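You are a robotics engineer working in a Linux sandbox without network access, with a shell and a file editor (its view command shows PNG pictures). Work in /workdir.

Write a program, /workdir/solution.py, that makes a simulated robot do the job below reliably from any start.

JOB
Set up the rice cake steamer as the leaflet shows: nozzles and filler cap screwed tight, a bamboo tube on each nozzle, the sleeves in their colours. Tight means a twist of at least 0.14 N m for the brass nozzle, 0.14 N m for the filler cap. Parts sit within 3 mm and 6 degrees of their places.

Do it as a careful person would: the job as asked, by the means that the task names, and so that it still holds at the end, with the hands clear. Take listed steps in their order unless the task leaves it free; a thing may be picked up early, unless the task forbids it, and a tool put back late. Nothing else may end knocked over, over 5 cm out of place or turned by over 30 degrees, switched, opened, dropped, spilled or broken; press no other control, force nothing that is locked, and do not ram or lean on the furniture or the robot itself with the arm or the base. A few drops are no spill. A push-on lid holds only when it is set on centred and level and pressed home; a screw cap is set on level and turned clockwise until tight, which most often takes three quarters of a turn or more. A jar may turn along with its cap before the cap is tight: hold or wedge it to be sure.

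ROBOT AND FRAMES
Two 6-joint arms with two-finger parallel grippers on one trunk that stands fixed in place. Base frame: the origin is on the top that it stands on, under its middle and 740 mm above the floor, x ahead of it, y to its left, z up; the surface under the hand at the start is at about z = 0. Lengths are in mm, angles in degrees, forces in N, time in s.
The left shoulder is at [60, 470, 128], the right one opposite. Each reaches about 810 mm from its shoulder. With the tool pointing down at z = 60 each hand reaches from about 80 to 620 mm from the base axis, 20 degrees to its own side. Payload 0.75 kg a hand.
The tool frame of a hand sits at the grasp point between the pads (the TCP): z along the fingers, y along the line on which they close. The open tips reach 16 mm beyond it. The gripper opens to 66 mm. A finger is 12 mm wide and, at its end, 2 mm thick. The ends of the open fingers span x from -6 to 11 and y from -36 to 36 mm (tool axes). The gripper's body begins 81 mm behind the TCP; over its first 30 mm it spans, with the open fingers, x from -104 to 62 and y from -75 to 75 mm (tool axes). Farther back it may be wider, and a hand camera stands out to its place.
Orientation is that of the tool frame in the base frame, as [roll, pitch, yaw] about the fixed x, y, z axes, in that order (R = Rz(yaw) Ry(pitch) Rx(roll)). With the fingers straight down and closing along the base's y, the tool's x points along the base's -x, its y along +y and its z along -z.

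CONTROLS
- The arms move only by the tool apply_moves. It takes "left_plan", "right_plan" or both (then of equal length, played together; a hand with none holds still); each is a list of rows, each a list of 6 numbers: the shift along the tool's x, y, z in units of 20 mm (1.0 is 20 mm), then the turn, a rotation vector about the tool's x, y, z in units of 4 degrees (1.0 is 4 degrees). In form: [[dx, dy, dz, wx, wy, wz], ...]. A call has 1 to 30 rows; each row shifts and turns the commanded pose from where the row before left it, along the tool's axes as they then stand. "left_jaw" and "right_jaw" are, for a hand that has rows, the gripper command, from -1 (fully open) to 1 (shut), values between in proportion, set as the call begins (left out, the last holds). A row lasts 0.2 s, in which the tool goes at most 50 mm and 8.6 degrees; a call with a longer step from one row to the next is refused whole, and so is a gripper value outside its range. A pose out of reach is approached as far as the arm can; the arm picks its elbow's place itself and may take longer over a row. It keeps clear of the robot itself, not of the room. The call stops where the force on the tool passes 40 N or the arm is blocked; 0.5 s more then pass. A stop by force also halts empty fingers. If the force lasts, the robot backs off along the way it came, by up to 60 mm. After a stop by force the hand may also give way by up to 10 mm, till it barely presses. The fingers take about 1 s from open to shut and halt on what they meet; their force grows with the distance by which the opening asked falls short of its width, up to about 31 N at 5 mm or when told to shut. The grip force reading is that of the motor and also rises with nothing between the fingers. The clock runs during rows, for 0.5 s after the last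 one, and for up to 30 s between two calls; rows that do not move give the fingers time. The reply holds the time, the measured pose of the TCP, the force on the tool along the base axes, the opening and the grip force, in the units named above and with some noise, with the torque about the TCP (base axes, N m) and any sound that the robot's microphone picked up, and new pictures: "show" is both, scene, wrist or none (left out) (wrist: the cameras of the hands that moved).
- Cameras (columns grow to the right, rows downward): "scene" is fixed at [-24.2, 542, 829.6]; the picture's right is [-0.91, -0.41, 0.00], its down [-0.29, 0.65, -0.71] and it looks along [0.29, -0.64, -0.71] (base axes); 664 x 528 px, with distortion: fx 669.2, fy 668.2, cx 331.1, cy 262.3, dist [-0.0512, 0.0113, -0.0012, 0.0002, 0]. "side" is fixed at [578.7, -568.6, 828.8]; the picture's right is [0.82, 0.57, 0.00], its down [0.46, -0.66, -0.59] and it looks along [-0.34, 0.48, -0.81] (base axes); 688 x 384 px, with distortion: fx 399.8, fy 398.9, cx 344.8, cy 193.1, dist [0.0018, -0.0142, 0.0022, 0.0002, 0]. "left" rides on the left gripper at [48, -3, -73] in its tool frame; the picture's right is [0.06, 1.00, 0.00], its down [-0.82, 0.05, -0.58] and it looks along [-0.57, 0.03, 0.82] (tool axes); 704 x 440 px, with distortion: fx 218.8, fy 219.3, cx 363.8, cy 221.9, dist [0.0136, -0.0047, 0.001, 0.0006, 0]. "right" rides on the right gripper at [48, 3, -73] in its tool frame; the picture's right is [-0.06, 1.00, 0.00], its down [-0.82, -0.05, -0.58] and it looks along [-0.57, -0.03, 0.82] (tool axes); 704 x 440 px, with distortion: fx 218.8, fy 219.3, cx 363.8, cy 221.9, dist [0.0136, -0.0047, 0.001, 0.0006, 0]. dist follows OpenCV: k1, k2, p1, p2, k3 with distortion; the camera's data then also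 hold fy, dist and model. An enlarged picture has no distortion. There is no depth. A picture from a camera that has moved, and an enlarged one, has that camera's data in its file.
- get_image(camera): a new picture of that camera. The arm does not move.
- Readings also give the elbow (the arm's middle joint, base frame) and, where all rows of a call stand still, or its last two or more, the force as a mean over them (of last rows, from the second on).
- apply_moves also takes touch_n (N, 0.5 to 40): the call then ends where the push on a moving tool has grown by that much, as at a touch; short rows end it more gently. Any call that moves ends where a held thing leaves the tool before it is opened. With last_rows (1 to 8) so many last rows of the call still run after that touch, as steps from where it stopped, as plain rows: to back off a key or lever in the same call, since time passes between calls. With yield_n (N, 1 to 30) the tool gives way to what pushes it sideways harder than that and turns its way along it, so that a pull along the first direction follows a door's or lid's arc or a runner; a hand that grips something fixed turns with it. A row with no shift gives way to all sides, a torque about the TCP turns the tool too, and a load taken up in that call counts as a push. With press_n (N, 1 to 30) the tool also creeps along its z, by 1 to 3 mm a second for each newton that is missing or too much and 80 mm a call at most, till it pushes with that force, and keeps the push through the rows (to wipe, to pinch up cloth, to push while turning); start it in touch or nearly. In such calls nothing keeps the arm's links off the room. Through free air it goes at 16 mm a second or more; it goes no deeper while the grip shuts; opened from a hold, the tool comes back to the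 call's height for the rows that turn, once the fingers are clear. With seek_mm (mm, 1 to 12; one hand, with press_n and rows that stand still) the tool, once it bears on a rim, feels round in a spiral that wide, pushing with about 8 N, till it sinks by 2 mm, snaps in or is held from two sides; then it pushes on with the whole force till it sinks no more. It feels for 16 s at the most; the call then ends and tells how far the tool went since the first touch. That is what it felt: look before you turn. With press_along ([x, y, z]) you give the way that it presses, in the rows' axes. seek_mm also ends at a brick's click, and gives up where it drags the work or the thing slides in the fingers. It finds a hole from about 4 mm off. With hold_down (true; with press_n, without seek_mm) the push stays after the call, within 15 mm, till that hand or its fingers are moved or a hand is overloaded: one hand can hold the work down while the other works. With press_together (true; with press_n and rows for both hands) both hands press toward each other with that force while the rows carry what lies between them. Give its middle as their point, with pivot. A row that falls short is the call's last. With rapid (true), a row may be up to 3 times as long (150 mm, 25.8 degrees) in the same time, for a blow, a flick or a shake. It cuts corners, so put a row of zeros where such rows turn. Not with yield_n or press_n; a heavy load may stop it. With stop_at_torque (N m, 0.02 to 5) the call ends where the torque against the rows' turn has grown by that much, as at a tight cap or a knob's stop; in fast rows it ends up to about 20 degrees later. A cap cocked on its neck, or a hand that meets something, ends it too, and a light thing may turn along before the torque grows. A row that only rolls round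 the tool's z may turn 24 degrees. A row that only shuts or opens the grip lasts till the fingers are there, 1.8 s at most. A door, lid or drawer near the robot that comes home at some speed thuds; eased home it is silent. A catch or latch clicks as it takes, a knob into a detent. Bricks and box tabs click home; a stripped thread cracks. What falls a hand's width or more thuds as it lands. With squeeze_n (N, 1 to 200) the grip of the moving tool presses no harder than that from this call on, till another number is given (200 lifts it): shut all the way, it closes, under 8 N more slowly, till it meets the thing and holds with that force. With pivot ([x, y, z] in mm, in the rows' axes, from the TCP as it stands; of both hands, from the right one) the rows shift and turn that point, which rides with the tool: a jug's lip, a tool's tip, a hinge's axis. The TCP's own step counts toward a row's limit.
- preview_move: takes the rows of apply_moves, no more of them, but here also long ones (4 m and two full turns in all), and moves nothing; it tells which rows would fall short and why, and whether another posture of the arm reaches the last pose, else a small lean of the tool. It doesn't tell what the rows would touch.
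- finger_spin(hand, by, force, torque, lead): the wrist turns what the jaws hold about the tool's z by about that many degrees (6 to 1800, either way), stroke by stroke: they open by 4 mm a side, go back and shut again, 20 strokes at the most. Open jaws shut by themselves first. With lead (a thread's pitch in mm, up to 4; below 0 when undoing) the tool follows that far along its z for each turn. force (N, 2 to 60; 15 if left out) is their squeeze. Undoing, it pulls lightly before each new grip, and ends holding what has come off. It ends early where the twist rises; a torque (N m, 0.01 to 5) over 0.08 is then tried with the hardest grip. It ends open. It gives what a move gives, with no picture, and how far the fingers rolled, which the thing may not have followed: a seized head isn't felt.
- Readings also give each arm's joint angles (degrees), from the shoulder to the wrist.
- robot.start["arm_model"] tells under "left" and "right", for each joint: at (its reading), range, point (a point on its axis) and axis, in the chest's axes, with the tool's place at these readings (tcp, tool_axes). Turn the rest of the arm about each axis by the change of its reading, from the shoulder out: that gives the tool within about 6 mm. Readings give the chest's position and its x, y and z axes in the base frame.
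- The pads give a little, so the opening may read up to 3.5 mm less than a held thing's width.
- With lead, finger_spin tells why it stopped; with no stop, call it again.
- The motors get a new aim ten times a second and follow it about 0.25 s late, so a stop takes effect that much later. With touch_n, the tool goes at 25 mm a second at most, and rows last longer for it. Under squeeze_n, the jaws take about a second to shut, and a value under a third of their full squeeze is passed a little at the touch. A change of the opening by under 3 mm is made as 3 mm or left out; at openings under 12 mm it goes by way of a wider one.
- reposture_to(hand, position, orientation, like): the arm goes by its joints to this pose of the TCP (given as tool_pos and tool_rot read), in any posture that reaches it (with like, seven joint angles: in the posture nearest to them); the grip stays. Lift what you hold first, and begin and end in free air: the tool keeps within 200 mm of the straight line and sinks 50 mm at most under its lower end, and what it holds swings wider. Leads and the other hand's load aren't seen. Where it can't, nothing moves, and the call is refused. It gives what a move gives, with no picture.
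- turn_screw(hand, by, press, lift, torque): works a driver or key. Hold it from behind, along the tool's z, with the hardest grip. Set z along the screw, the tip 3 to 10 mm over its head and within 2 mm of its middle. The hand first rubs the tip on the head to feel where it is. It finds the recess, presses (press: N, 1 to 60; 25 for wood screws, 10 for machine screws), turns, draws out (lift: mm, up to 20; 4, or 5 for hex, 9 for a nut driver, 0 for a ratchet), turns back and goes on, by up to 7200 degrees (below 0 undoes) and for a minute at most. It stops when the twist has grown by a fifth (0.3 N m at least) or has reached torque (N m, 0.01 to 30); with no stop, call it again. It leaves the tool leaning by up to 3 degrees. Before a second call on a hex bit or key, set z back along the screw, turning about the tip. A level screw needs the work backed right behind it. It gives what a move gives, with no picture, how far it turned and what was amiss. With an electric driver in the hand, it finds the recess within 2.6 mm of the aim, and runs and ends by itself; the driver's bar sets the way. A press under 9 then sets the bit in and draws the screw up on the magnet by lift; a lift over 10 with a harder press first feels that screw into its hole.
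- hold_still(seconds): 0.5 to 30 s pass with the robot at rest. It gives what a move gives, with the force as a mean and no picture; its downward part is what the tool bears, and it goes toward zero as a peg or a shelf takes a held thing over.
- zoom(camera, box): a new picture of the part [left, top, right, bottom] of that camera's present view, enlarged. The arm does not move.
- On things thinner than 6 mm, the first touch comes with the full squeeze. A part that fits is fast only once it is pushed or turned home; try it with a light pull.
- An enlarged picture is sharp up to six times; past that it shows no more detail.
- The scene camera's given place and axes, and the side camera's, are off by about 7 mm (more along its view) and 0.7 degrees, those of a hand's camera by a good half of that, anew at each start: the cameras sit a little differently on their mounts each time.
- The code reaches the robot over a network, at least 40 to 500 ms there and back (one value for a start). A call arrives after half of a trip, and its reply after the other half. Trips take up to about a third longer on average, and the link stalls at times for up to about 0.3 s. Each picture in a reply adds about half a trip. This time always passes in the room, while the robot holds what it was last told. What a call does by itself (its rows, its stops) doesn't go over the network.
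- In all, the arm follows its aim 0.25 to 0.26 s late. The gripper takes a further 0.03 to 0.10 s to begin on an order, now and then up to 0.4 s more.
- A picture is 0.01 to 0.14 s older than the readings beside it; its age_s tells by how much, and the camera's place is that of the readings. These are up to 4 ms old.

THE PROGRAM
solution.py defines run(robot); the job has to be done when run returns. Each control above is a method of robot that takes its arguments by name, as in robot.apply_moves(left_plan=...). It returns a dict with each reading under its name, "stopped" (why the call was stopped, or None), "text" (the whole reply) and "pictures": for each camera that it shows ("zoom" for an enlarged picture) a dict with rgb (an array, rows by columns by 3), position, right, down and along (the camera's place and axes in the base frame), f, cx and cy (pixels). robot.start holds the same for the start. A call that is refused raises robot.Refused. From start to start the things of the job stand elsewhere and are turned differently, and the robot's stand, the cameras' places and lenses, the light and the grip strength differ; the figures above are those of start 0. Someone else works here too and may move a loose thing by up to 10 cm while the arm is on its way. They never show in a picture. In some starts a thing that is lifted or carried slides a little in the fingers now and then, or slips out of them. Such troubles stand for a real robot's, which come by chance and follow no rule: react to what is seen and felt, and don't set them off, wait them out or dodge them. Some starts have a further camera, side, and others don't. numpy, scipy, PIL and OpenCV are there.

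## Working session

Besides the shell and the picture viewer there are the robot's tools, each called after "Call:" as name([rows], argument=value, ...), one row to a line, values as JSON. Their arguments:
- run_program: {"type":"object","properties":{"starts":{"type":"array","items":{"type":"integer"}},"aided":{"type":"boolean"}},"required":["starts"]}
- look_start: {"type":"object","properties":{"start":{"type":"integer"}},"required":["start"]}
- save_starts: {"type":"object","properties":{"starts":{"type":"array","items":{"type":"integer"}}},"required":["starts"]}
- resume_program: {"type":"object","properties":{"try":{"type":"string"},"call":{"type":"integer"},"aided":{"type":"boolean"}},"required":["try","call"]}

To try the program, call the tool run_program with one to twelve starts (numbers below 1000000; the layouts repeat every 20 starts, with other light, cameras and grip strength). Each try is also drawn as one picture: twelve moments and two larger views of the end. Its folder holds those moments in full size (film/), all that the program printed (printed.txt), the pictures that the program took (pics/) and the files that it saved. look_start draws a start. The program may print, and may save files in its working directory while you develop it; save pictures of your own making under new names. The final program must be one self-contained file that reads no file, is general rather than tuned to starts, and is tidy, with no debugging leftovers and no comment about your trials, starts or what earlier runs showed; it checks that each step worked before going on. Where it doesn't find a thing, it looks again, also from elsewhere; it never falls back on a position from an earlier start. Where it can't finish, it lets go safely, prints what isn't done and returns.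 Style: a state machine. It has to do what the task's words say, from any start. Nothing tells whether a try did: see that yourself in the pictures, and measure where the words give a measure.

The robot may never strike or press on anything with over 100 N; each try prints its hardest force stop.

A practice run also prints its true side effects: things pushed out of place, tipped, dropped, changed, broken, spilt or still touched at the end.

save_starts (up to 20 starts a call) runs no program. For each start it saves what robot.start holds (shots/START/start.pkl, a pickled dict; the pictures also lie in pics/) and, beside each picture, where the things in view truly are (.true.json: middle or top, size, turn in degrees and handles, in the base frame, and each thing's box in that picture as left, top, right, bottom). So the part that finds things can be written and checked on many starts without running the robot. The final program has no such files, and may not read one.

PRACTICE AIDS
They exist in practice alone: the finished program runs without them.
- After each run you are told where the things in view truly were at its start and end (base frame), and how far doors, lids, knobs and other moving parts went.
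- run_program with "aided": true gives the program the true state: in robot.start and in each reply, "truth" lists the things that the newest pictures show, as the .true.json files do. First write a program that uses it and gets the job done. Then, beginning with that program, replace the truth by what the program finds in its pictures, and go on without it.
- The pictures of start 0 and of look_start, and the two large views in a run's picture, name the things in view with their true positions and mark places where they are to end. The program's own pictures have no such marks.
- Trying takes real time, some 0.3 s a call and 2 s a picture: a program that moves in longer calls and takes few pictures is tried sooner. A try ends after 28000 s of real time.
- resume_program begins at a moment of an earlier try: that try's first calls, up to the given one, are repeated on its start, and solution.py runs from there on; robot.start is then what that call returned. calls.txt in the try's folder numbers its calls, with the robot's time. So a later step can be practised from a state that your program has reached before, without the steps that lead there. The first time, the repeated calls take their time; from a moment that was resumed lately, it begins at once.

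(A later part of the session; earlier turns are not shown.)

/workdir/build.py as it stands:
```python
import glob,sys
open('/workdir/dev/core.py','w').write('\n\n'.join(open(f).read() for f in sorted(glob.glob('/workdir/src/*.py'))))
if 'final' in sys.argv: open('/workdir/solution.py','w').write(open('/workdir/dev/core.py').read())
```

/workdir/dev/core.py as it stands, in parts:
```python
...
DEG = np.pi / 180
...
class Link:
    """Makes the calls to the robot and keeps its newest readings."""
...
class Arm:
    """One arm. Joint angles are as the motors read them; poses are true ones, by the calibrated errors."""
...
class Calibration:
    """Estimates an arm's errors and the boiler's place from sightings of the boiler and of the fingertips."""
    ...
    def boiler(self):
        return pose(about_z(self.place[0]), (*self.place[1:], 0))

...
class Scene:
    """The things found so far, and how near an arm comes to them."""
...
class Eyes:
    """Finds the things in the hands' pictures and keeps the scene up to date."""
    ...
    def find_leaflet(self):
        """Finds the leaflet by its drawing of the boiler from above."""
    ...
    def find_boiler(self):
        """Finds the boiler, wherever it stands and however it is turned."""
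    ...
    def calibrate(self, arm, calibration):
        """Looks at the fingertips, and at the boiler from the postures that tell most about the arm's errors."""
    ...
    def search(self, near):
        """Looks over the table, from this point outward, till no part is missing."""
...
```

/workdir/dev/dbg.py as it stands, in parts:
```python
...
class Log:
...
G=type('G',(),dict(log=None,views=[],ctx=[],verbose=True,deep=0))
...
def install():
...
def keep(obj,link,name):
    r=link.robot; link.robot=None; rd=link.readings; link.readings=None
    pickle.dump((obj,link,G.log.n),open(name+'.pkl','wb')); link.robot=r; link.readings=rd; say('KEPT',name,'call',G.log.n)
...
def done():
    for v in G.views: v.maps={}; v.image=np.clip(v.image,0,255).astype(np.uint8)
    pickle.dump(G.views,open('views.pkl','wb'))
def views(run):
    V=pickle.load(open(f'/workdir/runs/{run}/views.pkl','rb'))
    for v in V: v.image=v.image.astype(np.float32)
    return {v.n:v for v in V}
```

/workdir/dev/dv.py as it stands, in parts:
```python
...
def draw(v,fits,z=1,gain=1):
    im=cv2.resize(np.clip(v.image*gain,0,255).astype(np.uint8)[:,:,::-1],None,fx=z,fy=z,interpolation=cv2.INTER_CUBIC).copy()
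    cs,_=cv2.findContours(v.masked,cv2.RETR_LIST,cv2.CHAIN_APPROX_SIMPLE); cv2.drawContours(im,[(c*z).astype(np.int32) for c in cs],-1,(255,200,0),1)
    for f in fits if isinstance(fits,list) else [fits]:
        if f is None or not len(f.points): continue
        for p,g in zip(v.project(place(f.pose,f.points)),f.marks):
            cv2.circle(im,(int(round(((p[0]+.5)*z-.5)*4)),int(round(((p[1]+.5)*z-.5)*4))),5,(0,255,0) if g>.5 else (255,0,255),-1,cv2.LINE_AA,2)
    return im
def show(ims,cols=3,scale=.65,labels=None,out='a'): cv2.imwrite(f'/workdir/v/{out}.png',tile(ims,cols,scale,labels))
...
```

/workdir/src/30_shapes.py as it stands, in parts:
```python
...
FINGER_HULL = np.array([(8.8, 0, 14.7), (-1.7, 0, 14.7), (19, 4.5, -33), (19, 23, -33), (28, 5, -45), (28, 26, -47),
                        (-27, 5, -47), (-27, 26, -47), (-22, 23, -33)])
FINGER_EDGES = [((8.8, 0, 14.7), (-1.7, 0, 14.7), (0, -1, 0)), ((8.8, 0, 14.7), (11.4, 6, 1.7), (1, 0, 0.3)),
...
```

View /workdir/v/a.png

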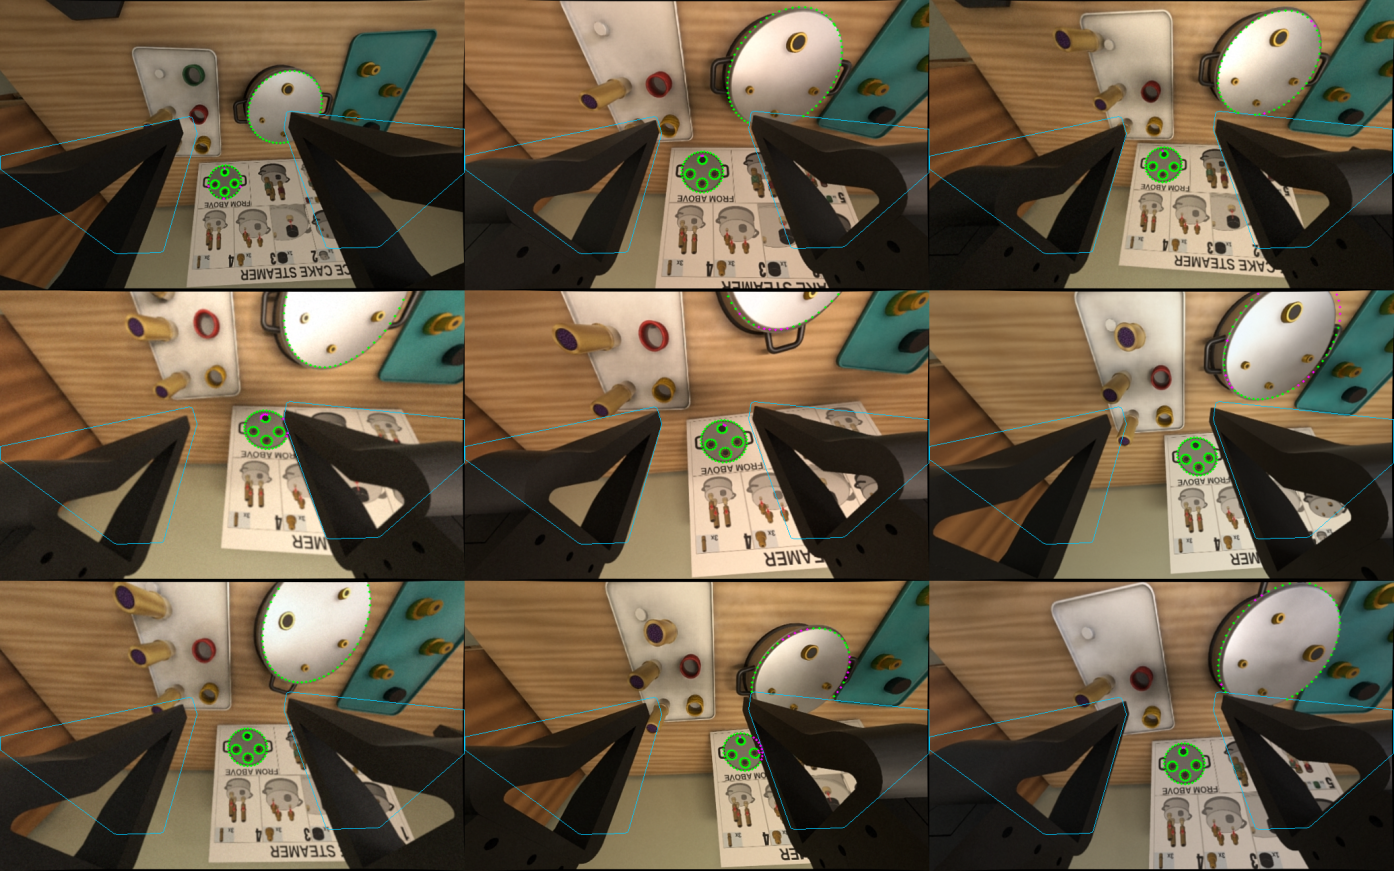

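```bash
cd /workdir && python3 - <<'E'
p='src/30_shapes.py'; s=open(p).read()
s=s.replace("(-27, 5, -47), (-27, 26, -47), (-22, 23, -33)])","(-27, 5, -47), (-27, 26, -47), (-22, 23, -33), (26, 5, -66), (26, 26, -66), (-20, 5, -66)])")
open(p,'w').write(s)
E
python3 build.py; cat > solution.py <<'E'
import sys; sys.path.insert(0,'/workdir/dev')
from dbg import *
def run(robot):
    install(); G.log=Log(robot)
    try:
        link=Link(G.log); arms=[Arm(link,'left'),Arm(link,'right')]; sc=Scene(arms); e=Eyes(sc)
        print(e.find_leaflet()); e.find_boiler(); C=Calibration(arms,sc.boiler)
        for a in arms: e.calibrate(a,C)
        print(e.find_leaflet(),sc.drawing[:3,3].round(),C.place/[DEG,1,1]); keep(e,link,'cal')
        e.search(sc.boiler[:3,3]-[0,150,0]); print(len(G.views),G.log.t)
    except Setback as x: print('SETBACK',x)
    finally: done()
E
```

```text
(no output)
```

Call:
run_program(starts=[104,108,113,116,121,131,138,147], aided=true)

```text
start 104: the program ran to its end; ended at 37 s after 27 calls; force stops 0; side effects: none; picture: runs/018_start104/film.png
truly, at the start (base frame, mm): steamer boiler middle [199.0, -7.0, 45.0], turned 10.0 degrees; bamboo tube middle [94.0, -315.0, 55.0], turned -42.0 degrees; red rattan sleeve middle [273.0, -197.0, 24.0], turned -94.0 degrees; bamboo tube middle [267.0, -277.0, 59.0], turned -94.0 degrees; yellow rattan sleeve middle [362.0, -204.0, 24.0], turned -94.0 degrees; bamboo tube middle [357.0, -283.0, 59.0], turned -94.0 degrees; green rattan sleeve middle [85.0, -230.0, 20.0], turned -14.0 degrees; brass nozzle middle [156.0, 232.0, 22.0], turned -100.0 degrees; brass nozzle middle [218.0, 296.0, 22.0], turned -100.0 degrees; brass nozzle middle [264.0, 212.0, 22.0],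 turned -100.0 degrees; filler cap middle [322.0, 278.0, 14.0], turned -100.0 degrees; bamboo tray middle [270.0, -237.0, 9.0], turned -94.0 degrees; nozzle tray middle [232.0, 258.0, 7.0], turned -100.0 degrees; rice cake steamer leaflet middle [539.0, 38.0, 133.0], turned -89.0 degrees
truly, at the end (base frame, mm): steamer boiler middle [199.0, -7.0, 45.0], turned 10.0 degrees; bamboo tube middle [94.0, -315.0, 55.0], turned -42.0 degrees; red rattan sleeve middle [273.0, -197.0, 24.0], turned -94.0 degrees; bamboo tube middle [267.0, -277.0, 59.0], turned -94.0 degrees; yellow rattan sleeve middle [362.0, -204.0, 24.0], turned -94.0 degrees; bamboo tube middle [357.0, -283.0, 59.0], turned -94.0 degrees; green rattan sleeve middle [85.0, -230.0, 20.0], turned -14.0 degrees; brass nozzle middle [156.0, 232.0, 22.0], turned -100.0 degrees; brass nozzle middle [218.0, 296.0, 22.0], turned -100.0 degrees; brass nozzle middle [264.0, 212.0, 22.0], turned -100.0 degrees; filler cap middle [322.0, 278.0, 14.0], turned -100.0 degrees; nozzle tray middle [232.0, 258.0, 7.0], turned -100.0 degrees; rice cake steamer leaflet middle [539.0, 38.0, 133.0], turned -89.0 degrees; bamboo tray middle [270.0, -237.0, 9.0], turned -94.0 degrees
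['red', 'yellow', 'green']
SETBACK the left arm could not be calibrated

start 108: the program ran to its end; ended at 99 s after 53 calls; force stops 0; side effects: none; picture: runs/018_start108/film.png
truly, at the start (base frame, mm): steamer boiler middle [342.0, 61.0, 45.0], turned -177.0 degrees; bamboo tube middle [116.0, -159.0, 55.0], turned -21.0 degrees; red rattan sleeve middle [366.0, -162.0, 24.0], turned -87.0 degrees; bamboo tube middle [371.0, -242.0, 59.0], turned -87.0 degrees; yellow rattan sleeve middle [456.0, -156.0, 24.0], turned -87.0 degrees; bamboo tube middle [461.0, -236.0, 59.0], turned -87.0 degrees; green rattan sleeve middle [157.0, -243.0, 20.0], turned 132.0 degrees; brass nozzle middle [278.0, 239.0, 22.0], turned -93.0 degrees; brass nozzle middle [332.0, 311.0, 22.0], turned -93.0 degrees; brass nozzle middle [388.0, 233.0, 22.0], turned -93.0 degrees; filler cap middle [437.0, 305.0, 14.0], turned -93.0 degrees; bamboo tray middle [368.0, -202.0, 9.0], turned -87.0 degrees; nozzle tray middle [350.0, 275.0, 7.0], turned -93.0 degrees; rice cake steamer leaflet middle [640.0, 38.0, 133.0], turned -90.0 degrees
truly, at the end (base frame, mm): steamer boiler middle [342.0, 61.0, 45.0], turned -177.0 degrees; bamboo tube middle [116.0, -159.0, 55.0], turned -21.0 degrees; red rattan sleeve middle [366.0, -162.0, 24.0], turned -87.0 degrees; bamboo tube middle [371.0, -242.0, 59.0], turned -87.0 degrees; yellow rattan sleeve middle [456.0, -156.0, 24.0], turned -87.0 degrees; bamboo tube middle [461.0, -236.0, 59.0], turned -87.0 degrees; green rattan sleeve middle [157.0, -243.0, 20.0], turned 132.0 degrees; brass nozzle middle [278.0, 239.0, 22.0], turned -93.0 degrees; brass nozzle middle [332.0, 311.0, 22.0], turned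 -93.0 degrees; brass nozzle middle [388.0, 233.0, 22.0], turned -93.0 degrees; filler cap middle [437.0, 305.0, 14.0], turned -93.0 degrees; nozzle tray middle [350.0, 275.0, 7.0], turned -93.0 degrees
['red', 'yellow', 'green']
['red', 'yellow', 'green'] [566. -90.  66.] [-86.75 336.49  61.65]
SETBACK no clear way for the right arm

start 113: the program ran to its end; ended at 123 s after 91 calls; force stops 0; side effects: none; picture: runs/018_start113/film.png
truly, at the start (base frame, mm): steamer boiler middle [334.0, 40.0, 45.0], turned -176.0 degrees; bamboo tube middle [181.0, -251.0, 55.0], turned 72.0 degrees; red rattan sleeve middle [363.0, -161.0, 24.0], turned -90.0 degrees; bamboo tube middle [363.0, -241.0, 59.0], turned -90.0 degrees; yellow rattan sleeve middle [453.0, -161.0, 24.0], turned -90.0 degrees; bamboo tube middle [453.0, -241.0, 59.0], turned -90.0 degrees; green rattan sleeve middle [256.0, -174.0, 24.0], turned 21.0 degrees; brass nozzle middle [271.0, 267.0, 22.0], turned -95.0 degrees; brass nozzle middle [327.0, 337.0, 22.0], turned -95.0 degrees; brass nozzle middle [381.0, 258.0, 22.0], turned -95.0 degrees; filler cap middle [432.0, 329.0, 14.0], turned -95.0 degrees; bamboo tray middle [363.0, -201.0, 9.0], turned -90.0 degrees; nozzle tray middle [344.0, 301.0, 7.0], turned -95.0 degrees; rice cake steamer leaflet middle [640.0, 19.0, 133.0], turned -90.0 degrees
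truly, at the end (base frame, mm): steamer boiler middle [334.0, 40.0, 45.0], turned -176.0 degrees; bamboo tube middle [181.0, -251.0, 55.0], turned 72.0 degrees; red rattan sleeve middle [363.0, -161.0, 24.0], turned -90.0 degrees; bamboo tube middle [363.0, -241.0, 59.0], turned -90.0 degrees; yellow rattan sleeve middle [453.0, -161.0, 24.0], turned -90.0 degrees; bamboo tube middle [453.0, -241.0, 59.0], turned -90.0 degrees; green rattan sleeve middle [256.0, -174.0, 24.0], turned 21.0 degrees; brass nozzle middle [271.0, 267.0, 22.0], turned -95.0 degrees; brass nozzle middle [327.0, 337.0, 22.0], turned -95.0 degrees; brass nozzle middle [381.0, 258.0, 22.0], turned -95.0 degrees; filler cap middle [432.0, 329.0, 14.0], turned -95.0 degrees; bamboo tray middle [363.0, -201.0, 9.0], turned -90.0 degrees
['red', 'yellow', 'green']
['red', 'yellow', 'green'] [ 579. -111.   66.] [-86.36 340.99  40.  ]
52 122.5

start 116: the program ran to its end; ended at 30 s after 28 calls; force stops 0; side effects: none; picture: runs/018_start116/film.png
truly, at the start (base frame, mm): steamer boiler middle [258.0, -13.0, 45.0], turned -174.0 degrees; bamboo tube middle [-57.0, -195.0, 55.0], turned -155.0 degrees; red rattan sleeve middle [254.0, -207.0, 24.0], turned -88.0 degrees; bamboo tube middle [256.0, -287.0, 59.0], turned -88.0 degrees; yellow rattan sleeve middle [343.0, -205.0, 24.0], turned -88.0 degrees; bamboo tube middle [346.0, -285.0, 59.0], turned -88.0 degrees; green rattan sleeve middle [170.0, -286.0, 24.0], turned 0.0 degrees; brass nozzle middle [162.0, 200.0, 22.0], turned -103.0 degrees; brass nozzle middle [228.0, 262.0, 22.0], turned -103.0 degrees; brass nozzle middle [270.0, 175.0, 22.0], turned -103.0 degrees; filler cap middle [330.0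, 238.0, 14.0], turned -103.0 degrees; bamboo tray middle [255.0, -247.0, 9.0], turned -88.0 degrees; rice cake steamer leaflet middle [539.0, -47.0, 133.0], turned -92.0 degrees; nozzle tray middle [240.0, 223.0, 7.0], turned -103.0 degrees
truly, at the end (base frame, mm): steamer boiler middle [258.0, -13.0, 45.0], turned -174.0 degrees; bamboo tube middle [-57.0, -195.0, 55.0], turned -155.0 degrees; red rattan sleeve middle [254.0, -207.0, 24.0], turned -88.0 degrees; bamboo tube middle [256.0, -287.0, 59.0], turned -88.0 degrees; yellow rattan sleeve middle [343.0, -205.0, 24.0], turned -88.0 degrees; bamboo tube middle [346.0, -285.0, 59.0], turned -88.0 degrees; green rattan sleeve middle [170.0, -286.0, 24.0], turned 0.0 degrees; brass nozzle middle [162.0, 200.0, 22.0], turned -103.0 degrees; brass nozzle middle [228.0, 262.0, 22.0], turned -103.0 degrees; brass nozzle middle [270.0, 175.0, 22.0], turned -103.0 degrees; filler cap middle [330.0, 238.0, 14.0], turned -103.0 degrees; nozzle tray middle [240.0, 223.0, 7.0], turned -103.0 degrees; rice cake steamer leaflet middle [539.0, -47.0, 133.0], turned -92.0 degrees; bamboo tray middle [255.0, -247.0, 9.0], turned -88.0 degrees
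['red', 'yellow', 'green']
SETBACK the left arm could not be calibrated

start 121: the program ran to its end; ended at 125 s after 94 calls; force stops 0; side effects: none; picture: runs/018_start121/film.png
truly, at the start (base frame, mm): steamer boiler middle [305.0, -51.0, 45.0], turned -91.0 degrees; bamboo tube middle [142.0, -340.0, 55.0], turned 44.0 degrees; red rattan sleeve middle [320.0, -261.0, 24.0], turned -87.0 degrees; bamboo tube middle [325.0, -340.0, 59.0], turned -87.0 degrees; yellow rattan sleeve middle [410.0, -255.0, 24.0], turned -87.0 degrees; bamboo tube middle [414.0, -335.0, 59.0], turned -87.0 degrees; green rattan sleeve middle [132.0, -236.0, 20.0], turned 54.0 degrees; brass nozzle middle [223.0, 180.0, 22.0], turned -103.0 degrees; brass nozzle middle [288.0, 242.0, 22.0], turned -103.0 degrees; brass nozzle middle [330.0, 156.0, 22.0], turned -103.0 degrees; filler cap middle [390.0, 219.0, 14.0], turned -103.0 degrees; nozzle tray middle [300.0, 204.0, 7.0], turned -103.0 degrees; rice cake steamer leaflet middle [580.0, -55.0, 133.0], turned -90.0 degrees; bamboo tray middle [322.0, -300.0, 9.0], turned -87.0 degrees
truly, at the end (base frame, mm): steamer boiler middle [305.0, -51.0, 45.0], turned -91.0 degrees; bamboo tube middle [142.0, -340.0, 55.0], turned 44.0 degrees; red rattan sleeve middle [320.0, -261.0, 24.0], turned -87.0 degrees; bamboo tube middle [325.0, -340.0, 59.0], turned -87.0 degrees; yellow rattan sleeve middle [410.0, -255.0, 24.0], turned -87.0 degrees; bamboo tube middle [414.0, -335.0, 59.0], turned -87.0 degrees; green rattan sleeve middle [132.0, -236.0, 20.0], turned 54.0 degrees; brass nozzle middle [223.0, 180.0, 22.0], turned -103.0 degrees; brass nozzle middle [288.0, 242.0, 22.0], turned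 -103.0 degrees; brass nozzle middle [330.0, 156.0, 22.0], turned -103.0 degrees; filler cap middle [390.0, 219.0, 14.0], turned -103.0 degrees; bamboo tray middle [322.0, -300.0, 9.0], turned -87.0 degrees; soy sauce cruet middle [350.0, 730.0, 171.0], turned -90.0 degrees; polvoron press leaflet middle [363.0, 830.0, 443.0], turned -90.0 degrees
['red', 'yellow', 'green']
['red', 'yellow', 'green'] [ 510. -180.   66.] [ -0.65 302.39 -49.75]
60 124.3

start 131: the program ran to its end; ended at 156 s after 90 calls; force stops 0; side effects: none; picture: runs/018_start131/film.png
truly, at the start (base frame, mm): steamer boiler middle [331.0, -6.0, 45.0], turned 167.0 degrees; bamboo tube middle [263.0, -268.0, 59.0], turned -90.0 degrees; red rattan sleeve middle [353.0, -188.0, 24.0], turned -90.0 degrees; bamboo tube middle [353.0, -268.0, 59.0], turned -90.0 degrees; yellow rattan sleeve middle [443.0, -188.0, 24.0], turned -90.0 degrees; bamboo tube middle [443.0, -268.0, 59.0], turned -90.0 degrees; green rattan sleeve middle [125.0, -274.0, 20.0], turned 0.0 degrees; brass nozzle middle [262.0, 189.0, 22.0], turned -90.0 degrees; brass nozzle middle [312.0, 264.0, 22.0], turned -90.0 degrees; brass nozzle middle [372.0, 189.0, 22.0], turned -90.0 degrees; filler cap middle [417.0, 264.0, 14.0], turned -90.0 degrees; nozzle tray middle [332.0, 229.0, 7.0], turned -90.0 degrees; bamboo tray middle [353.0, -228.0, 9.0], turned -90.0 degrees; rice cake steamer leaflet middle [620.0, -3.0, 133.0], turned -87.0 degrees
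truly, at the end (base frame, mm): steamer boiler middle [331.0, -6.0, 45.0], turned 167.0 degrees; bamboo tube middle [263.0, -268.0, 59.0], turned -90.0 degrees; red rattan sleeve middle [353.0, -188.0, 24.0], turned -90.0 degrees; bamboo tube middle [353.0, -268.0, 59.0], turned -90.0 degrees; yellow rattan sleeve middle [443.0, -188.0, 24.0], turned -90.0 degrees; bamboo tube middle [443.0, -268.0, 59.0], turned -90.0 degrees; green rattan sleeve middle [125.0, -274.0, 20.0], turned 0.0 degrees; brass nozzle middle [262.0, 189.0, 22.0], turned -90.0 degrees; brass nozzle middle [312.0, 264.0, 22.0], turned -90.0 degrees; brass nozzle middle [372.0, 189.0, 22.0], turned -90.0 degrees; filler cap middle [417.0, 264.0, 14.0], turned -90.0 degrees; nozzle tray middle [332.0, 229.0, 7.0], turned -90.0 degrees; bamboo tray middle [353.0, -228.0, 9.0], turned -90.0 degrees
['red', 'yellow', 'green']
['red', 'yellow', 'green'] [ 559. -131.   65.] [-102.69  334.77   -4.99]
SETBACK no clear way for the left arm

start 138: the program ran to its end; ended at 123 s after 94 calls; force stops 0; side effects: none; picture: runs/018_start138/film.png
truly, at the start (base frame, mm): steamer boiler middle [315.0, -58.0, 45.0], turned -94.0 degrees; bamboo tube middle [184.0, -266.0, 55.0], turned -114.0 degrees; red rattan sleeve middle [368.0, -264.0, 24.0], turned -90.0 degrees; bamboo tube middle [367.0, -344.0, 59.0], turned -90.0 degrees; yellow rattan sleeve middle [458.0, -265.0, 24.0], turned -90.0 degrees; bamboo tube middle [457.0, -345.0, 59.0], turned -90.0 degrees; green rattan sleeve middle [278.0, -264.0, 24.0], turned -90.0 degrees; brass nozzle middle [262.0, 163.0, 22.0], turned -91.0 degrees; brass nozzle middle [314.0, 237.0, 22.0], turned -91.0 degrees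; brass nozzle middle [372.0, 160.0, 22.0], turned -91.0 degrees; filler cap middle [419.0, 234.0, 14.0], turned -91.0 degrees; bamboo tray middle [367.0, -304.0, 9.0], turned -90.0 degrees; nozzle tray middle [333.0, 201.0, 7.0], turned -91.0 degrees; rice cake steamer leaflet middle [622.0, -34.0, 133.0], turned -89.0 degrees
truly, at the end (base frame, mm): steamer boiler middle [315.0, -58.0, 45.0], turned -94.0 degrees; bamboo tube middle [184.0, -266.0, 55.0], turned -114.0 degrees; red rattan sleeve middle [368.0, -264.0, 24.0], turned -90.0 degrees; bamboo tube middle [367.0, -344.0, 59.0], turned -90.0 degrees; yellow rattan sleeve middle [458.0, -265.0, 24.0], turned -90.0 degrees; bamboo tube middle [457.0, -345.0, 59.0], turned -90.0 degrees; green rattan sleeve middle [278.0, -264.0, 24.0], turned -90.0 degrees; brass nozzle middle [262.0, 163.0, 22.0], turned -91.0 degrees; brass nozzle middle [314.0, 237.0, 22.0], turned -91.0 degrees; brass nozzle middle [372.0, 160.0, 22.0], turned -91.0 degrees; filler cap middle [419.0, 234.0, 14.0], turned -91.0 degrees; bamboo tray middle [367.0, -304.0, 9.0], turned -90.0 degrees; nozzle tray middle [333.0, 201.0, 7.0], turned -91.0 degrees
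['red', 'yellow', 'green']
['red', 'yellow', 'green'] [ 555. -163.   67.] [ -4.26 317.32 -57.31]
SETBACK no clear way for the left arm

start 147: the program ran to its end; ended at 152 s after 83 calls; force stops 0; side effects: none; picture: runs/018_start147/film.png
truly, at the start (base frame, mm): steamer boiler middle [382.0, -54.0, 45.0], turned -87.0 degrees; bamboo tube middle [296.0, -293.0, 59.0], turned 175.0 degrees; red rattan sleeve middle [358.0, -257.0, 24.0], turned -89.0 degrees; bamboo tube middle [359.0, -337.0, 59.0], turned -89.0 degrees; yellow rattan sleeve middle [448.0, -256.0, 24.0], turned -89.0 degrees; bamboo tube middle [449.0, -336.0, 59.0], turned -89.0 degrees; green rattan sleeve middle [182.0, -331.0, 20.0], turned -130.0 degrees; brass nozzle middle [263.0, 171.0, 22.0], turned -98.0 degrees; brass nozzle middle [322.0, 239.0, 22.0], turned -98.0 degrees; brass nozzle middle [372.0, 156.0, 22.0], turned -98.0 degrees; filler cap middle [427.0, 224.0, 14.0], turned -98.0 degrees; nozzle tray middle [338.0, 201.0, 7.0], turned -98.0 degrees; bamboo tray middle [358.0, -297.0, 9.0], turned -89.0 degrees; rice cake steamer leaflet middle [630.0, -6.0, 133.0], turned -87.0 degrees
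truly, at the end (base frame, mm): steamer boiler middle [382.0, -54.0, 45.0], turned -87.0 degrees; bamboo tube middle [296.0, -293.0, 59.0], turned 175.0 degrees; red rattan sleeve middle [358.0, -257.0, 24.0], turned -89.0 degrees; bamboo tube middle [359.0, -337.0, 59.0], turned -89.0 degrees; yellow rattan sleeve middle [448.0, -256.0, 24.0], turned -89.0 degrees; bamboo tube middle [449.0, -336.0, 59.0], turned -89.0 degrees; green rattan sleeve middle [182.0, -331.0, 20.0], turned -130.0 degrees; brass nozzle middle [263.0, 171.0, 22.0], turned -98.0 degrees; brass nozzle middle [322.0, 239.0, 22.0], turned -98.0 degrees; brass nozzle middle [372.0, 156.0, 22.0], turned -98.0 degrees; filler cap middle [427.0, 224.0, 14.0], turned -98.0 degrees; bamboo tray middle [358.0, -297.0, 9.0], turned -89.0 degrees; nozzle tray middle [338.0, 201.0, 7.0], turned -98.0 degrees
['red', 'yellow', 'green']
['red', 'yellow', 'green'] [ 570. -138.   64.] [  3.19 385.56 -55.02]
45 150.9
```

```bash
cd /workdir; cut -c1-150 runs/018_start104/log.txt | head -40; echo; cut -c1-150 runs/018_start116/log.txt | head -24; for s in 108 131 138; do tail -7 runs/018_start$s/log.txt | cut -c1-130; done
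```

```text
> find_leaflet #0 t0
 travel l [252.4 401.  309.1] F[ 6. -2.  5.] tw0.06 o66.1 [-20. -27.  98.   0. 109.  -0.]
 travel r [ 299.3 -217.1  389.9] F[ 1.  1. -5.] tw0.05 o66.1 [ 53.  -6.  64. -11. 105.  28.]
 fit #3 0.95 n85 rot [-2.6  0.8  2.2] d [16.3  0.7 -6.9] at [ 460.3 -113.3   56.1] tilt 59.2 | yellow ratta [-98. -91. -32.] tilt 0
 fit #3 0.55 n23 rot [-1.5 -0.2 -1.5] d [ 1.1 24.  -1.9] at [493.1 198.   61.1] tilt 60.2 | filler cap [-171.   80.  -47.] tilt 0
 fit #3 0.54 n39 rot [-0.6 -0.1  0.2] d [ 18.2 -20.3  -4.3] at [750.2 201.7  58.7] tilt 60.1 | filler cap [-428.   76.  -45.] tilt 0
 fit #4 0.72 n240 rot [-0.3  1.   0.3] d [ 2.7  1.8 -2.9] at [ 463.  -111.5   53.3] tilt 58.2 | yellow ratta [-101.  -93.  -29.] tilt 0
> find_boiler #4 t4
 travel r [ 222.2 -141.   361.7] F[ 4. 10.  9.] tw-0.04 o66.1 [65. -7. 71. -2. 96.  4.]
 fit #6 0.74 n46 rot [ 1.3  0.9 -0.1] d [ 1.6 14.1 -4.2] at [196.4 -44.2  -4.2] tilt 1.5 | steamer boil [ 2. 38. 11.] tilt 0
 fit #6 0.57 n39 rot [0.4 0.7 0. ] d [21.3  9.8  1.5] at [456.4  94.4   1.6] tilt 0.8 | brass nozzle [-193.  118.  -18.] tilt 0
 fit #6 0.52 n52 rot [-1.7 -0.2 -0. ] d [ 6.1 25.7 -8. ] at [202.4 -36.6  -7.9] tilt 1.7 | steamer boil [-3. 28. 14.] tilt 0
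 fit #7 0.71 n97 rot [ 1.1  0.3 -0. ] d [ 0.1  0.7 -0.1] at [196.1 -42.   -4.2] tilt 2.7 | steamer boil [ 2. 37. 11.] tilt 0
 fit #7 0.98 n134 rot [-5.6 -1.   1.6] d [-0.2 12.  -5.1] at [197.4 -38.8  -9.3] tilt 3.3 | steamer boil [ 1. 29. 10.] tilt 0
 fit #7 0.97 n247 rot [0.1 0.1 0. ] d [-0.  -0.1  0.2] at [197.3 -38.8  -9.1] tilt 3.2 | steamer boil [ 2. 30. 16.] tilt 0
> calibrate #7 t9 left
 travel r [ 251.8 -399.8  309.5] F[5. 3. 4.] tw-0.06 o66.1 [ 20. -27.  98.   0. 109.   0.]
 travel l [212.9  47.7 236.5] F[-5. 10. -5.] tw-0.01 o66.1 [-65.   7.  79. -12.  77.  36.]
 fit #10 0.98 n54 rot [ 0.1  0.  -0.1] d [3.6 0.1 1.4] at [-2.1  0.5  9.6] tilt 0.1 | steamer boil [199.  -7.  28.] tilt 0
 fit #11 0.51 n252 rot [-1.4  0.8 -2.1] d [-7.9  9.  -1.5] at [188.7 -27.2  -1.4] tilt 1.6 | steamer boil [10. 19.  8.] tilt 0
 travel l [213.9  37.8 232.3] F[-5. 10. -5.] tw-0.02 o66.1 [-65.   8.  80. -12.  76.  36.]
 fit #13 0.51 n246 rot [-4.2 -2.7  0.9] d [-9.2 14.6  0.1] at [192.1 -25.4   0.4] tilt 5.0 | steamer boil [ 9. 16.  6.] tilt 0
 travel l [213.6  36.6 232.8] F[-1.  2.  1.] tw-0.05 o66.1 [-65.   8.  80. -12.  76.  36.]
 fit #15 0.51 n250 rot [-1.3  0.6 -1.9] d [-7.3  9.9 -0.9] at [189.5 -26.2  -0.9] tilt 1.4 | steamer boil [ 9. 18.  7.] tilt 0
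 travel l [213.7  36.5 232.7] F[-0.  5. -2.] tw0.03 o66.1 [-65.   8.  80. -12.  76.  36.]
 fit #17 0.53 n244 rot [-4.6 -1.4 -1.3] d [-8.1 14.9 -0.1] at [191.4 -25.6   0.2] tilt 4.8 | steamer boil [ 9. 16.  6.] tilt 0
 travel l [213.7  36.4 232.7] F[-1.  4. -0.] tw0.01 o66.1 [-65.   8.  80. -12.  76.  36.]
 fit #19 0.51 n250 rot [-1.4  0.7 -2. ] d [-7.3  9.8 -1.2] at [189.3 -26.4  -1.2] tilt 1.5 | steamer boil [ 9. 18.  8.] tilt 0
 travel l [213.7  36.3 232.7] F[-2.  4. -2.] tw0.03 o66.1 [-65.   8.  80. -12.  76.  36.]
 fit #21 0.51 n246 rot [-3.9 -3.   1. ] d [-9.3 14.4  0.4] at [192.4 -25.2   0.6] tilt 4.9 | steamer boil [ 9. 16.  6.] tilt 0
 travel l [213.7  36.2 232.7] F[-1.  3. -1.] tw0.01 o66.1 [-65.   8.  80. -12.  76.  36.]
 fit #23 0.52 n250 rot [-1.3  0.7 -2. ] d [-7.4  9.9 -1.3] at [189.3 -26.2  -1.2] tilt 1.5 | steamer boil [ 9. 18.  8.] tilt 0
 travel l [213.7  36.1 232.7] F[-2.  3. -2.] tw-0.01 o66.1 [-65.   8.  80. -12.  76.  36.]
 fit #25 0.51 n250 rot [-1.4  0.9 -1.9] d [-7.3  9.9 -1.4] at [189.1 -26.3  -1.3] tilt 1.6 | steamer boil [ 9. 18.  8.] tilt 0
 travel l [213.9  35.9 232.7] F[-1.  4. -1.] tw0.01 o66.1 [-65.   8.  80. -12.  76.  36.]
 fit #27 0.50 n250 rot [-1.3  0.9 -2. ] d [-7.2  9.8 -1.4] at [189.1 -26.3  -1.4] tilt 1.6 | steamer boil [ 9. 18.  8.] tilt 0
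 SETBACK the left arm could not be calibrated #27 t36

> find_leaflet #0 t0
 travel l [251.  399.9 309.7] F[ 5. -4.  5.] tw-0.00 o66.1 [-20. -27.  98.   0. 109.  -0.]
 travel r [ 329.  -207.1  335.8] F[ 0.  0. -4.] tw0.02 o66.1 [ 50.  -5.  73. -10.  94.  27.]
 fit #3 0.92 n91 rot [ 0.7  3.1 -4. ] d [ -4.3  20.9 -12.3] at [ 439.7 -189.1   50.7] tilt 56.9 | yellow ratta [-97. -16. -27.] tilt 0
 fit #3 0.92 n91 rot [ 0.6  3.  -4. ] d [ -4.4  20.9 -12.1] at [ 439.6 -189.1   50.9] tilt 57.0 | yellow ratta [-97. -16. -27.] tilt 0
 fit #4 0.73 n232 rot [ 0.4  2.2 -0.1] d [ 2.3  1.  -4.1] at [ 442.  -188.    46.6] tilt 54.7 | yellow ratta [-99. -17. -23.] tilt 0
> find_boiler #4 t4
 travel r [ 223.4 -141.6  359.9] F[ 1.  1. -7.] tw0.00 o66.1 [65. -7. 71. -2. 96.  4.]
 fit #6 0.71 n53 rot [ 1.8 -0.4  0. ] d [-10.5  12.7   0.1] at [234.  -44.9   0.1] tilt 1.8 | steamer boil [24. 33.  6.] tilt 0
 fit #6 0.69 n51 rot [-0.5 -1.  -0. ] d [  0.3 -16.4 -10.4] at [245.7 -29.  -10.4] tilt 1.1 | steamer boil [13. 16. 17.] tilt 0
 fit #6 0.55 n32 rot [-0.1  1.2 -0. ] d [ 2.3  8.5 -0.8] at [ 436.6 -243.6   -0.8] tilt 1.2 | bamboo tube [-91. -41.  21.] tilt 0
 fit #7 0.69 n112 rot [ 1.7 -3.6 -0.1] d [-2.6  2.1 -3.7] at [236.3 -40.5  -3.3] tilt 5.3 | steamer boil [24. 30. 10.] tilt 0
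 fit #7 0.52 n144 rot [ 0.9 -2.8 -2.6] d [ 7.4  7.7 -5.8] at [248.3 -31.8  -8.6] tilt 8.1 | steamer boil [15. 22. 10.] tilt 0
 fit #7 0.50 n256 rot [ 0.1 -0.3 -0.1] d [ 0.1  0.3 -0.5] at [248.8 -31.4  -9. ] tilt 8.4 | steamer boil [14. 21. 16.] tilt 0
 fit #8 0.81 n112 rot [-0.1  4.4 -0.1] d [-4.9 -6.2 -2.7] at [234.9 -35.5 -12.9] tilt 3.4 | steamer boil [21. 22. 19.] tilt 0
 fit #8 0.97 n138 rot [-0.3  1.7 -0.8] d [ 0.7 -0.1  2. ] at [233.  -35.8 -10.8] tilt 5.1 | steamer boil [21. 22. 11.] tilt 0
 fit #8 0.92 n250 rot [0.  0.1 0. ] d [-0.  -0.1  0.2] at [232.9 -35.9 -10.5] tilt 5.2 | steamer boil [22. 22. 17.] tilt 0
> calibrate #8 t8 left
 travel r [ 250.8 -398.8  310.6] F[6. 3. 6.] tw-0.03 o66.1 [ 20. -27.  98.   0. 109.   0.]
 travel l [258.1  46.2 237.6] F[-6. 10. -4.] tw0.01 o66.1 [-60.  11.  74. -13.  80.  41.]
 fit #11 1.00 n54 rot [-0.  -0.   0.1] d [-0.5 -0.2 -3.3] at [-6.2  0.1  4.8] tilt 0.0 | bamboo tube [ -53. -195.   43.] tilt 0
 fit #12 0.56 n238 rot [0.5 2.1 0.4] d [12.8 15.3 -5.9] at [250.  -18.8  -5.8] tilt 2.2 | steamer boil [ 7.  6. 12.] tilt 0
 travel l [257.   36.6 238.4] F[-6. 11. -6.] tw-0.02 o66.1 [-60.  12.  73. -13.  80.  40.]
 fit #14 0.56 n234 rot [0.4 2.2 0.5] d [12.6 15.7 -5.8] at [249.7 -18.5  -5.8] tilt 2.2 | steamer boil [ 7.  6. 12.] tilt 0
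 > look_over #50 t88 right
  travel r [   9.4 -635.6  291.2] F[-0. -0.  4.] tw0.03 o66.0 [-100.  -22.  100.   -9.  119.  156.]
  > spot_parts #52 t97 right
 > look_over #52 t97 right
  > spot_parts #53 t97 right
 > look_over #53 t97 right
  SETBACK no clear way for the right arm #53 t97
 > look_over #87 t152 left
  > spot_parts #88 t152 left
 > look_over #88 t152 left
  travel l [313.4 437.4 279.2] F[-6.  2. -6.] tw-0.01 o65.9 [-21. -26. 105.  16.  92. -58.]
  > spot_parts #90 t156 left
 > look_over #90 t156 left
  SETBACK no clear way for the left arm #90 t156
 > look_over #91 t117 left
  > spot_parts #92 t117 left
 > look_over #92 t117 left
  travel l [ 30.  311.8 287.6] F[ 0.  6. -8.] tw0.07 o66.1 [-90. -25. 102.  -8. 119. 146.]
  > spot_parts #94 t123 left
 > look_over #94 t123 left
  SETBACK no clear way for the left arm #94 t123
```

```bash
cd /workdir && cat > dev/sv.py <<'E'
from dbg import *
# sv.py run:n,n run:n ... -> v/a.png
ims=[];L=[];C={}
for a in sys.argv[1:]:
    run,ns=a.split(':'); V=C.setdefault(run,views(run))
    for n in (map(int,ns.split(',')) if ns[0]!='+' else [k for k in V if k>=int(ns)][:12]):
        v=V[n]; ims.append(draw(v,v.fits[-1:],1,1.2)); L.append('%s %s %.2f'%(run[-7:],n,v.fits[-1].score if v.fits else 0))
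show(ims,3 if len(ims)>4 else 2,.66 if len(ims)>4 else 1,L)
E
python3 dev/sv.py 018_start104:4,6,11 018_start116:4,6,12; grep -A14 'calibrate.*left' runs/018_start121/log.txt | grep fit | cut -c1-100;  grep -A14 'calibrate.*left' runs/018_start113/log.txt | grep fit | cut -c1-100
```

```text
 fit #10 0.84 n54 rot [-0.1  0.   0.1] d [-2.9  1.2 -0.1] at [-0.1  1.  -4.2] tilt 0.1 | green ratta
 fit #11 0.96 n247 rot [-0.2 -1.1 -0.2] d [-0.  -4.7 -0.6] at [305.1 -55.2  -0.6] tilt 1.1 | steamer
 fit #13 0.94 n247 rot [2.1 0.5 0.5] d [ 3.9  4.8 -4.3] at [300.3 -45.   -4.3] tilt 2.1 | steamer bo
 fit #15 0.93 n249 rot [-0.4 -0.5  0.1] d [ 0.2 -1.7  1.4] at [305.8 -51.9   1.4] tilt 0.6 | steamer
 fit #17 0.92 n252 rot [ 0.1 -0.2  0. ] d [-0.2  0.2  0. ] at [305.6 -50.3   0. ] tilt 0.2 | steamer
 fit #19 0.95 n261 rot [ 0.   0.  -0.1] d [-0.4  0.7 -0.5] at [305.  -49.7  -0.5] tilt 0.1 | steamer
 fit #14 0.96 n54 rot [-0.   0.   0.1] d [ 1.9  0.7 -1.3] at [ 1.9  0.7 -1.3] tilt 0.0 | green ratta
 fit #15 0.95 n227 rot [ 2.7 -1.   0. ] d [-13.6  21.3  -5.1] at [341.4  53.9  -5. ] tilt 2.8 | stea
 fit #17 0.97 n245 rot [-1.1 -0.8 -0.3] d [-0.3 -2.6  3.1] at [336.8  29.4   3.1] tilt 1.3 | steamer
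 fit #19 0.94 n248 rot [ 0.3  0.  -0. ] d [-0.   0.8 -0.4] at [332.5  33.   -0.4] tilt 0.3 | steamer
 fit #21 0.96 n259 rot [-0.2  0.1  0. ] d [ 0.  -0.7  0.4] at [332.   31.5   0.4] tilt 0.2 | steamer
 fit #23 0.96 n256 rot [-0.1  0.2 -0.1] d [-0.4 -0.7  0. ] at [331.2  31.9   0. ] tilt 0.2 | steamer
```

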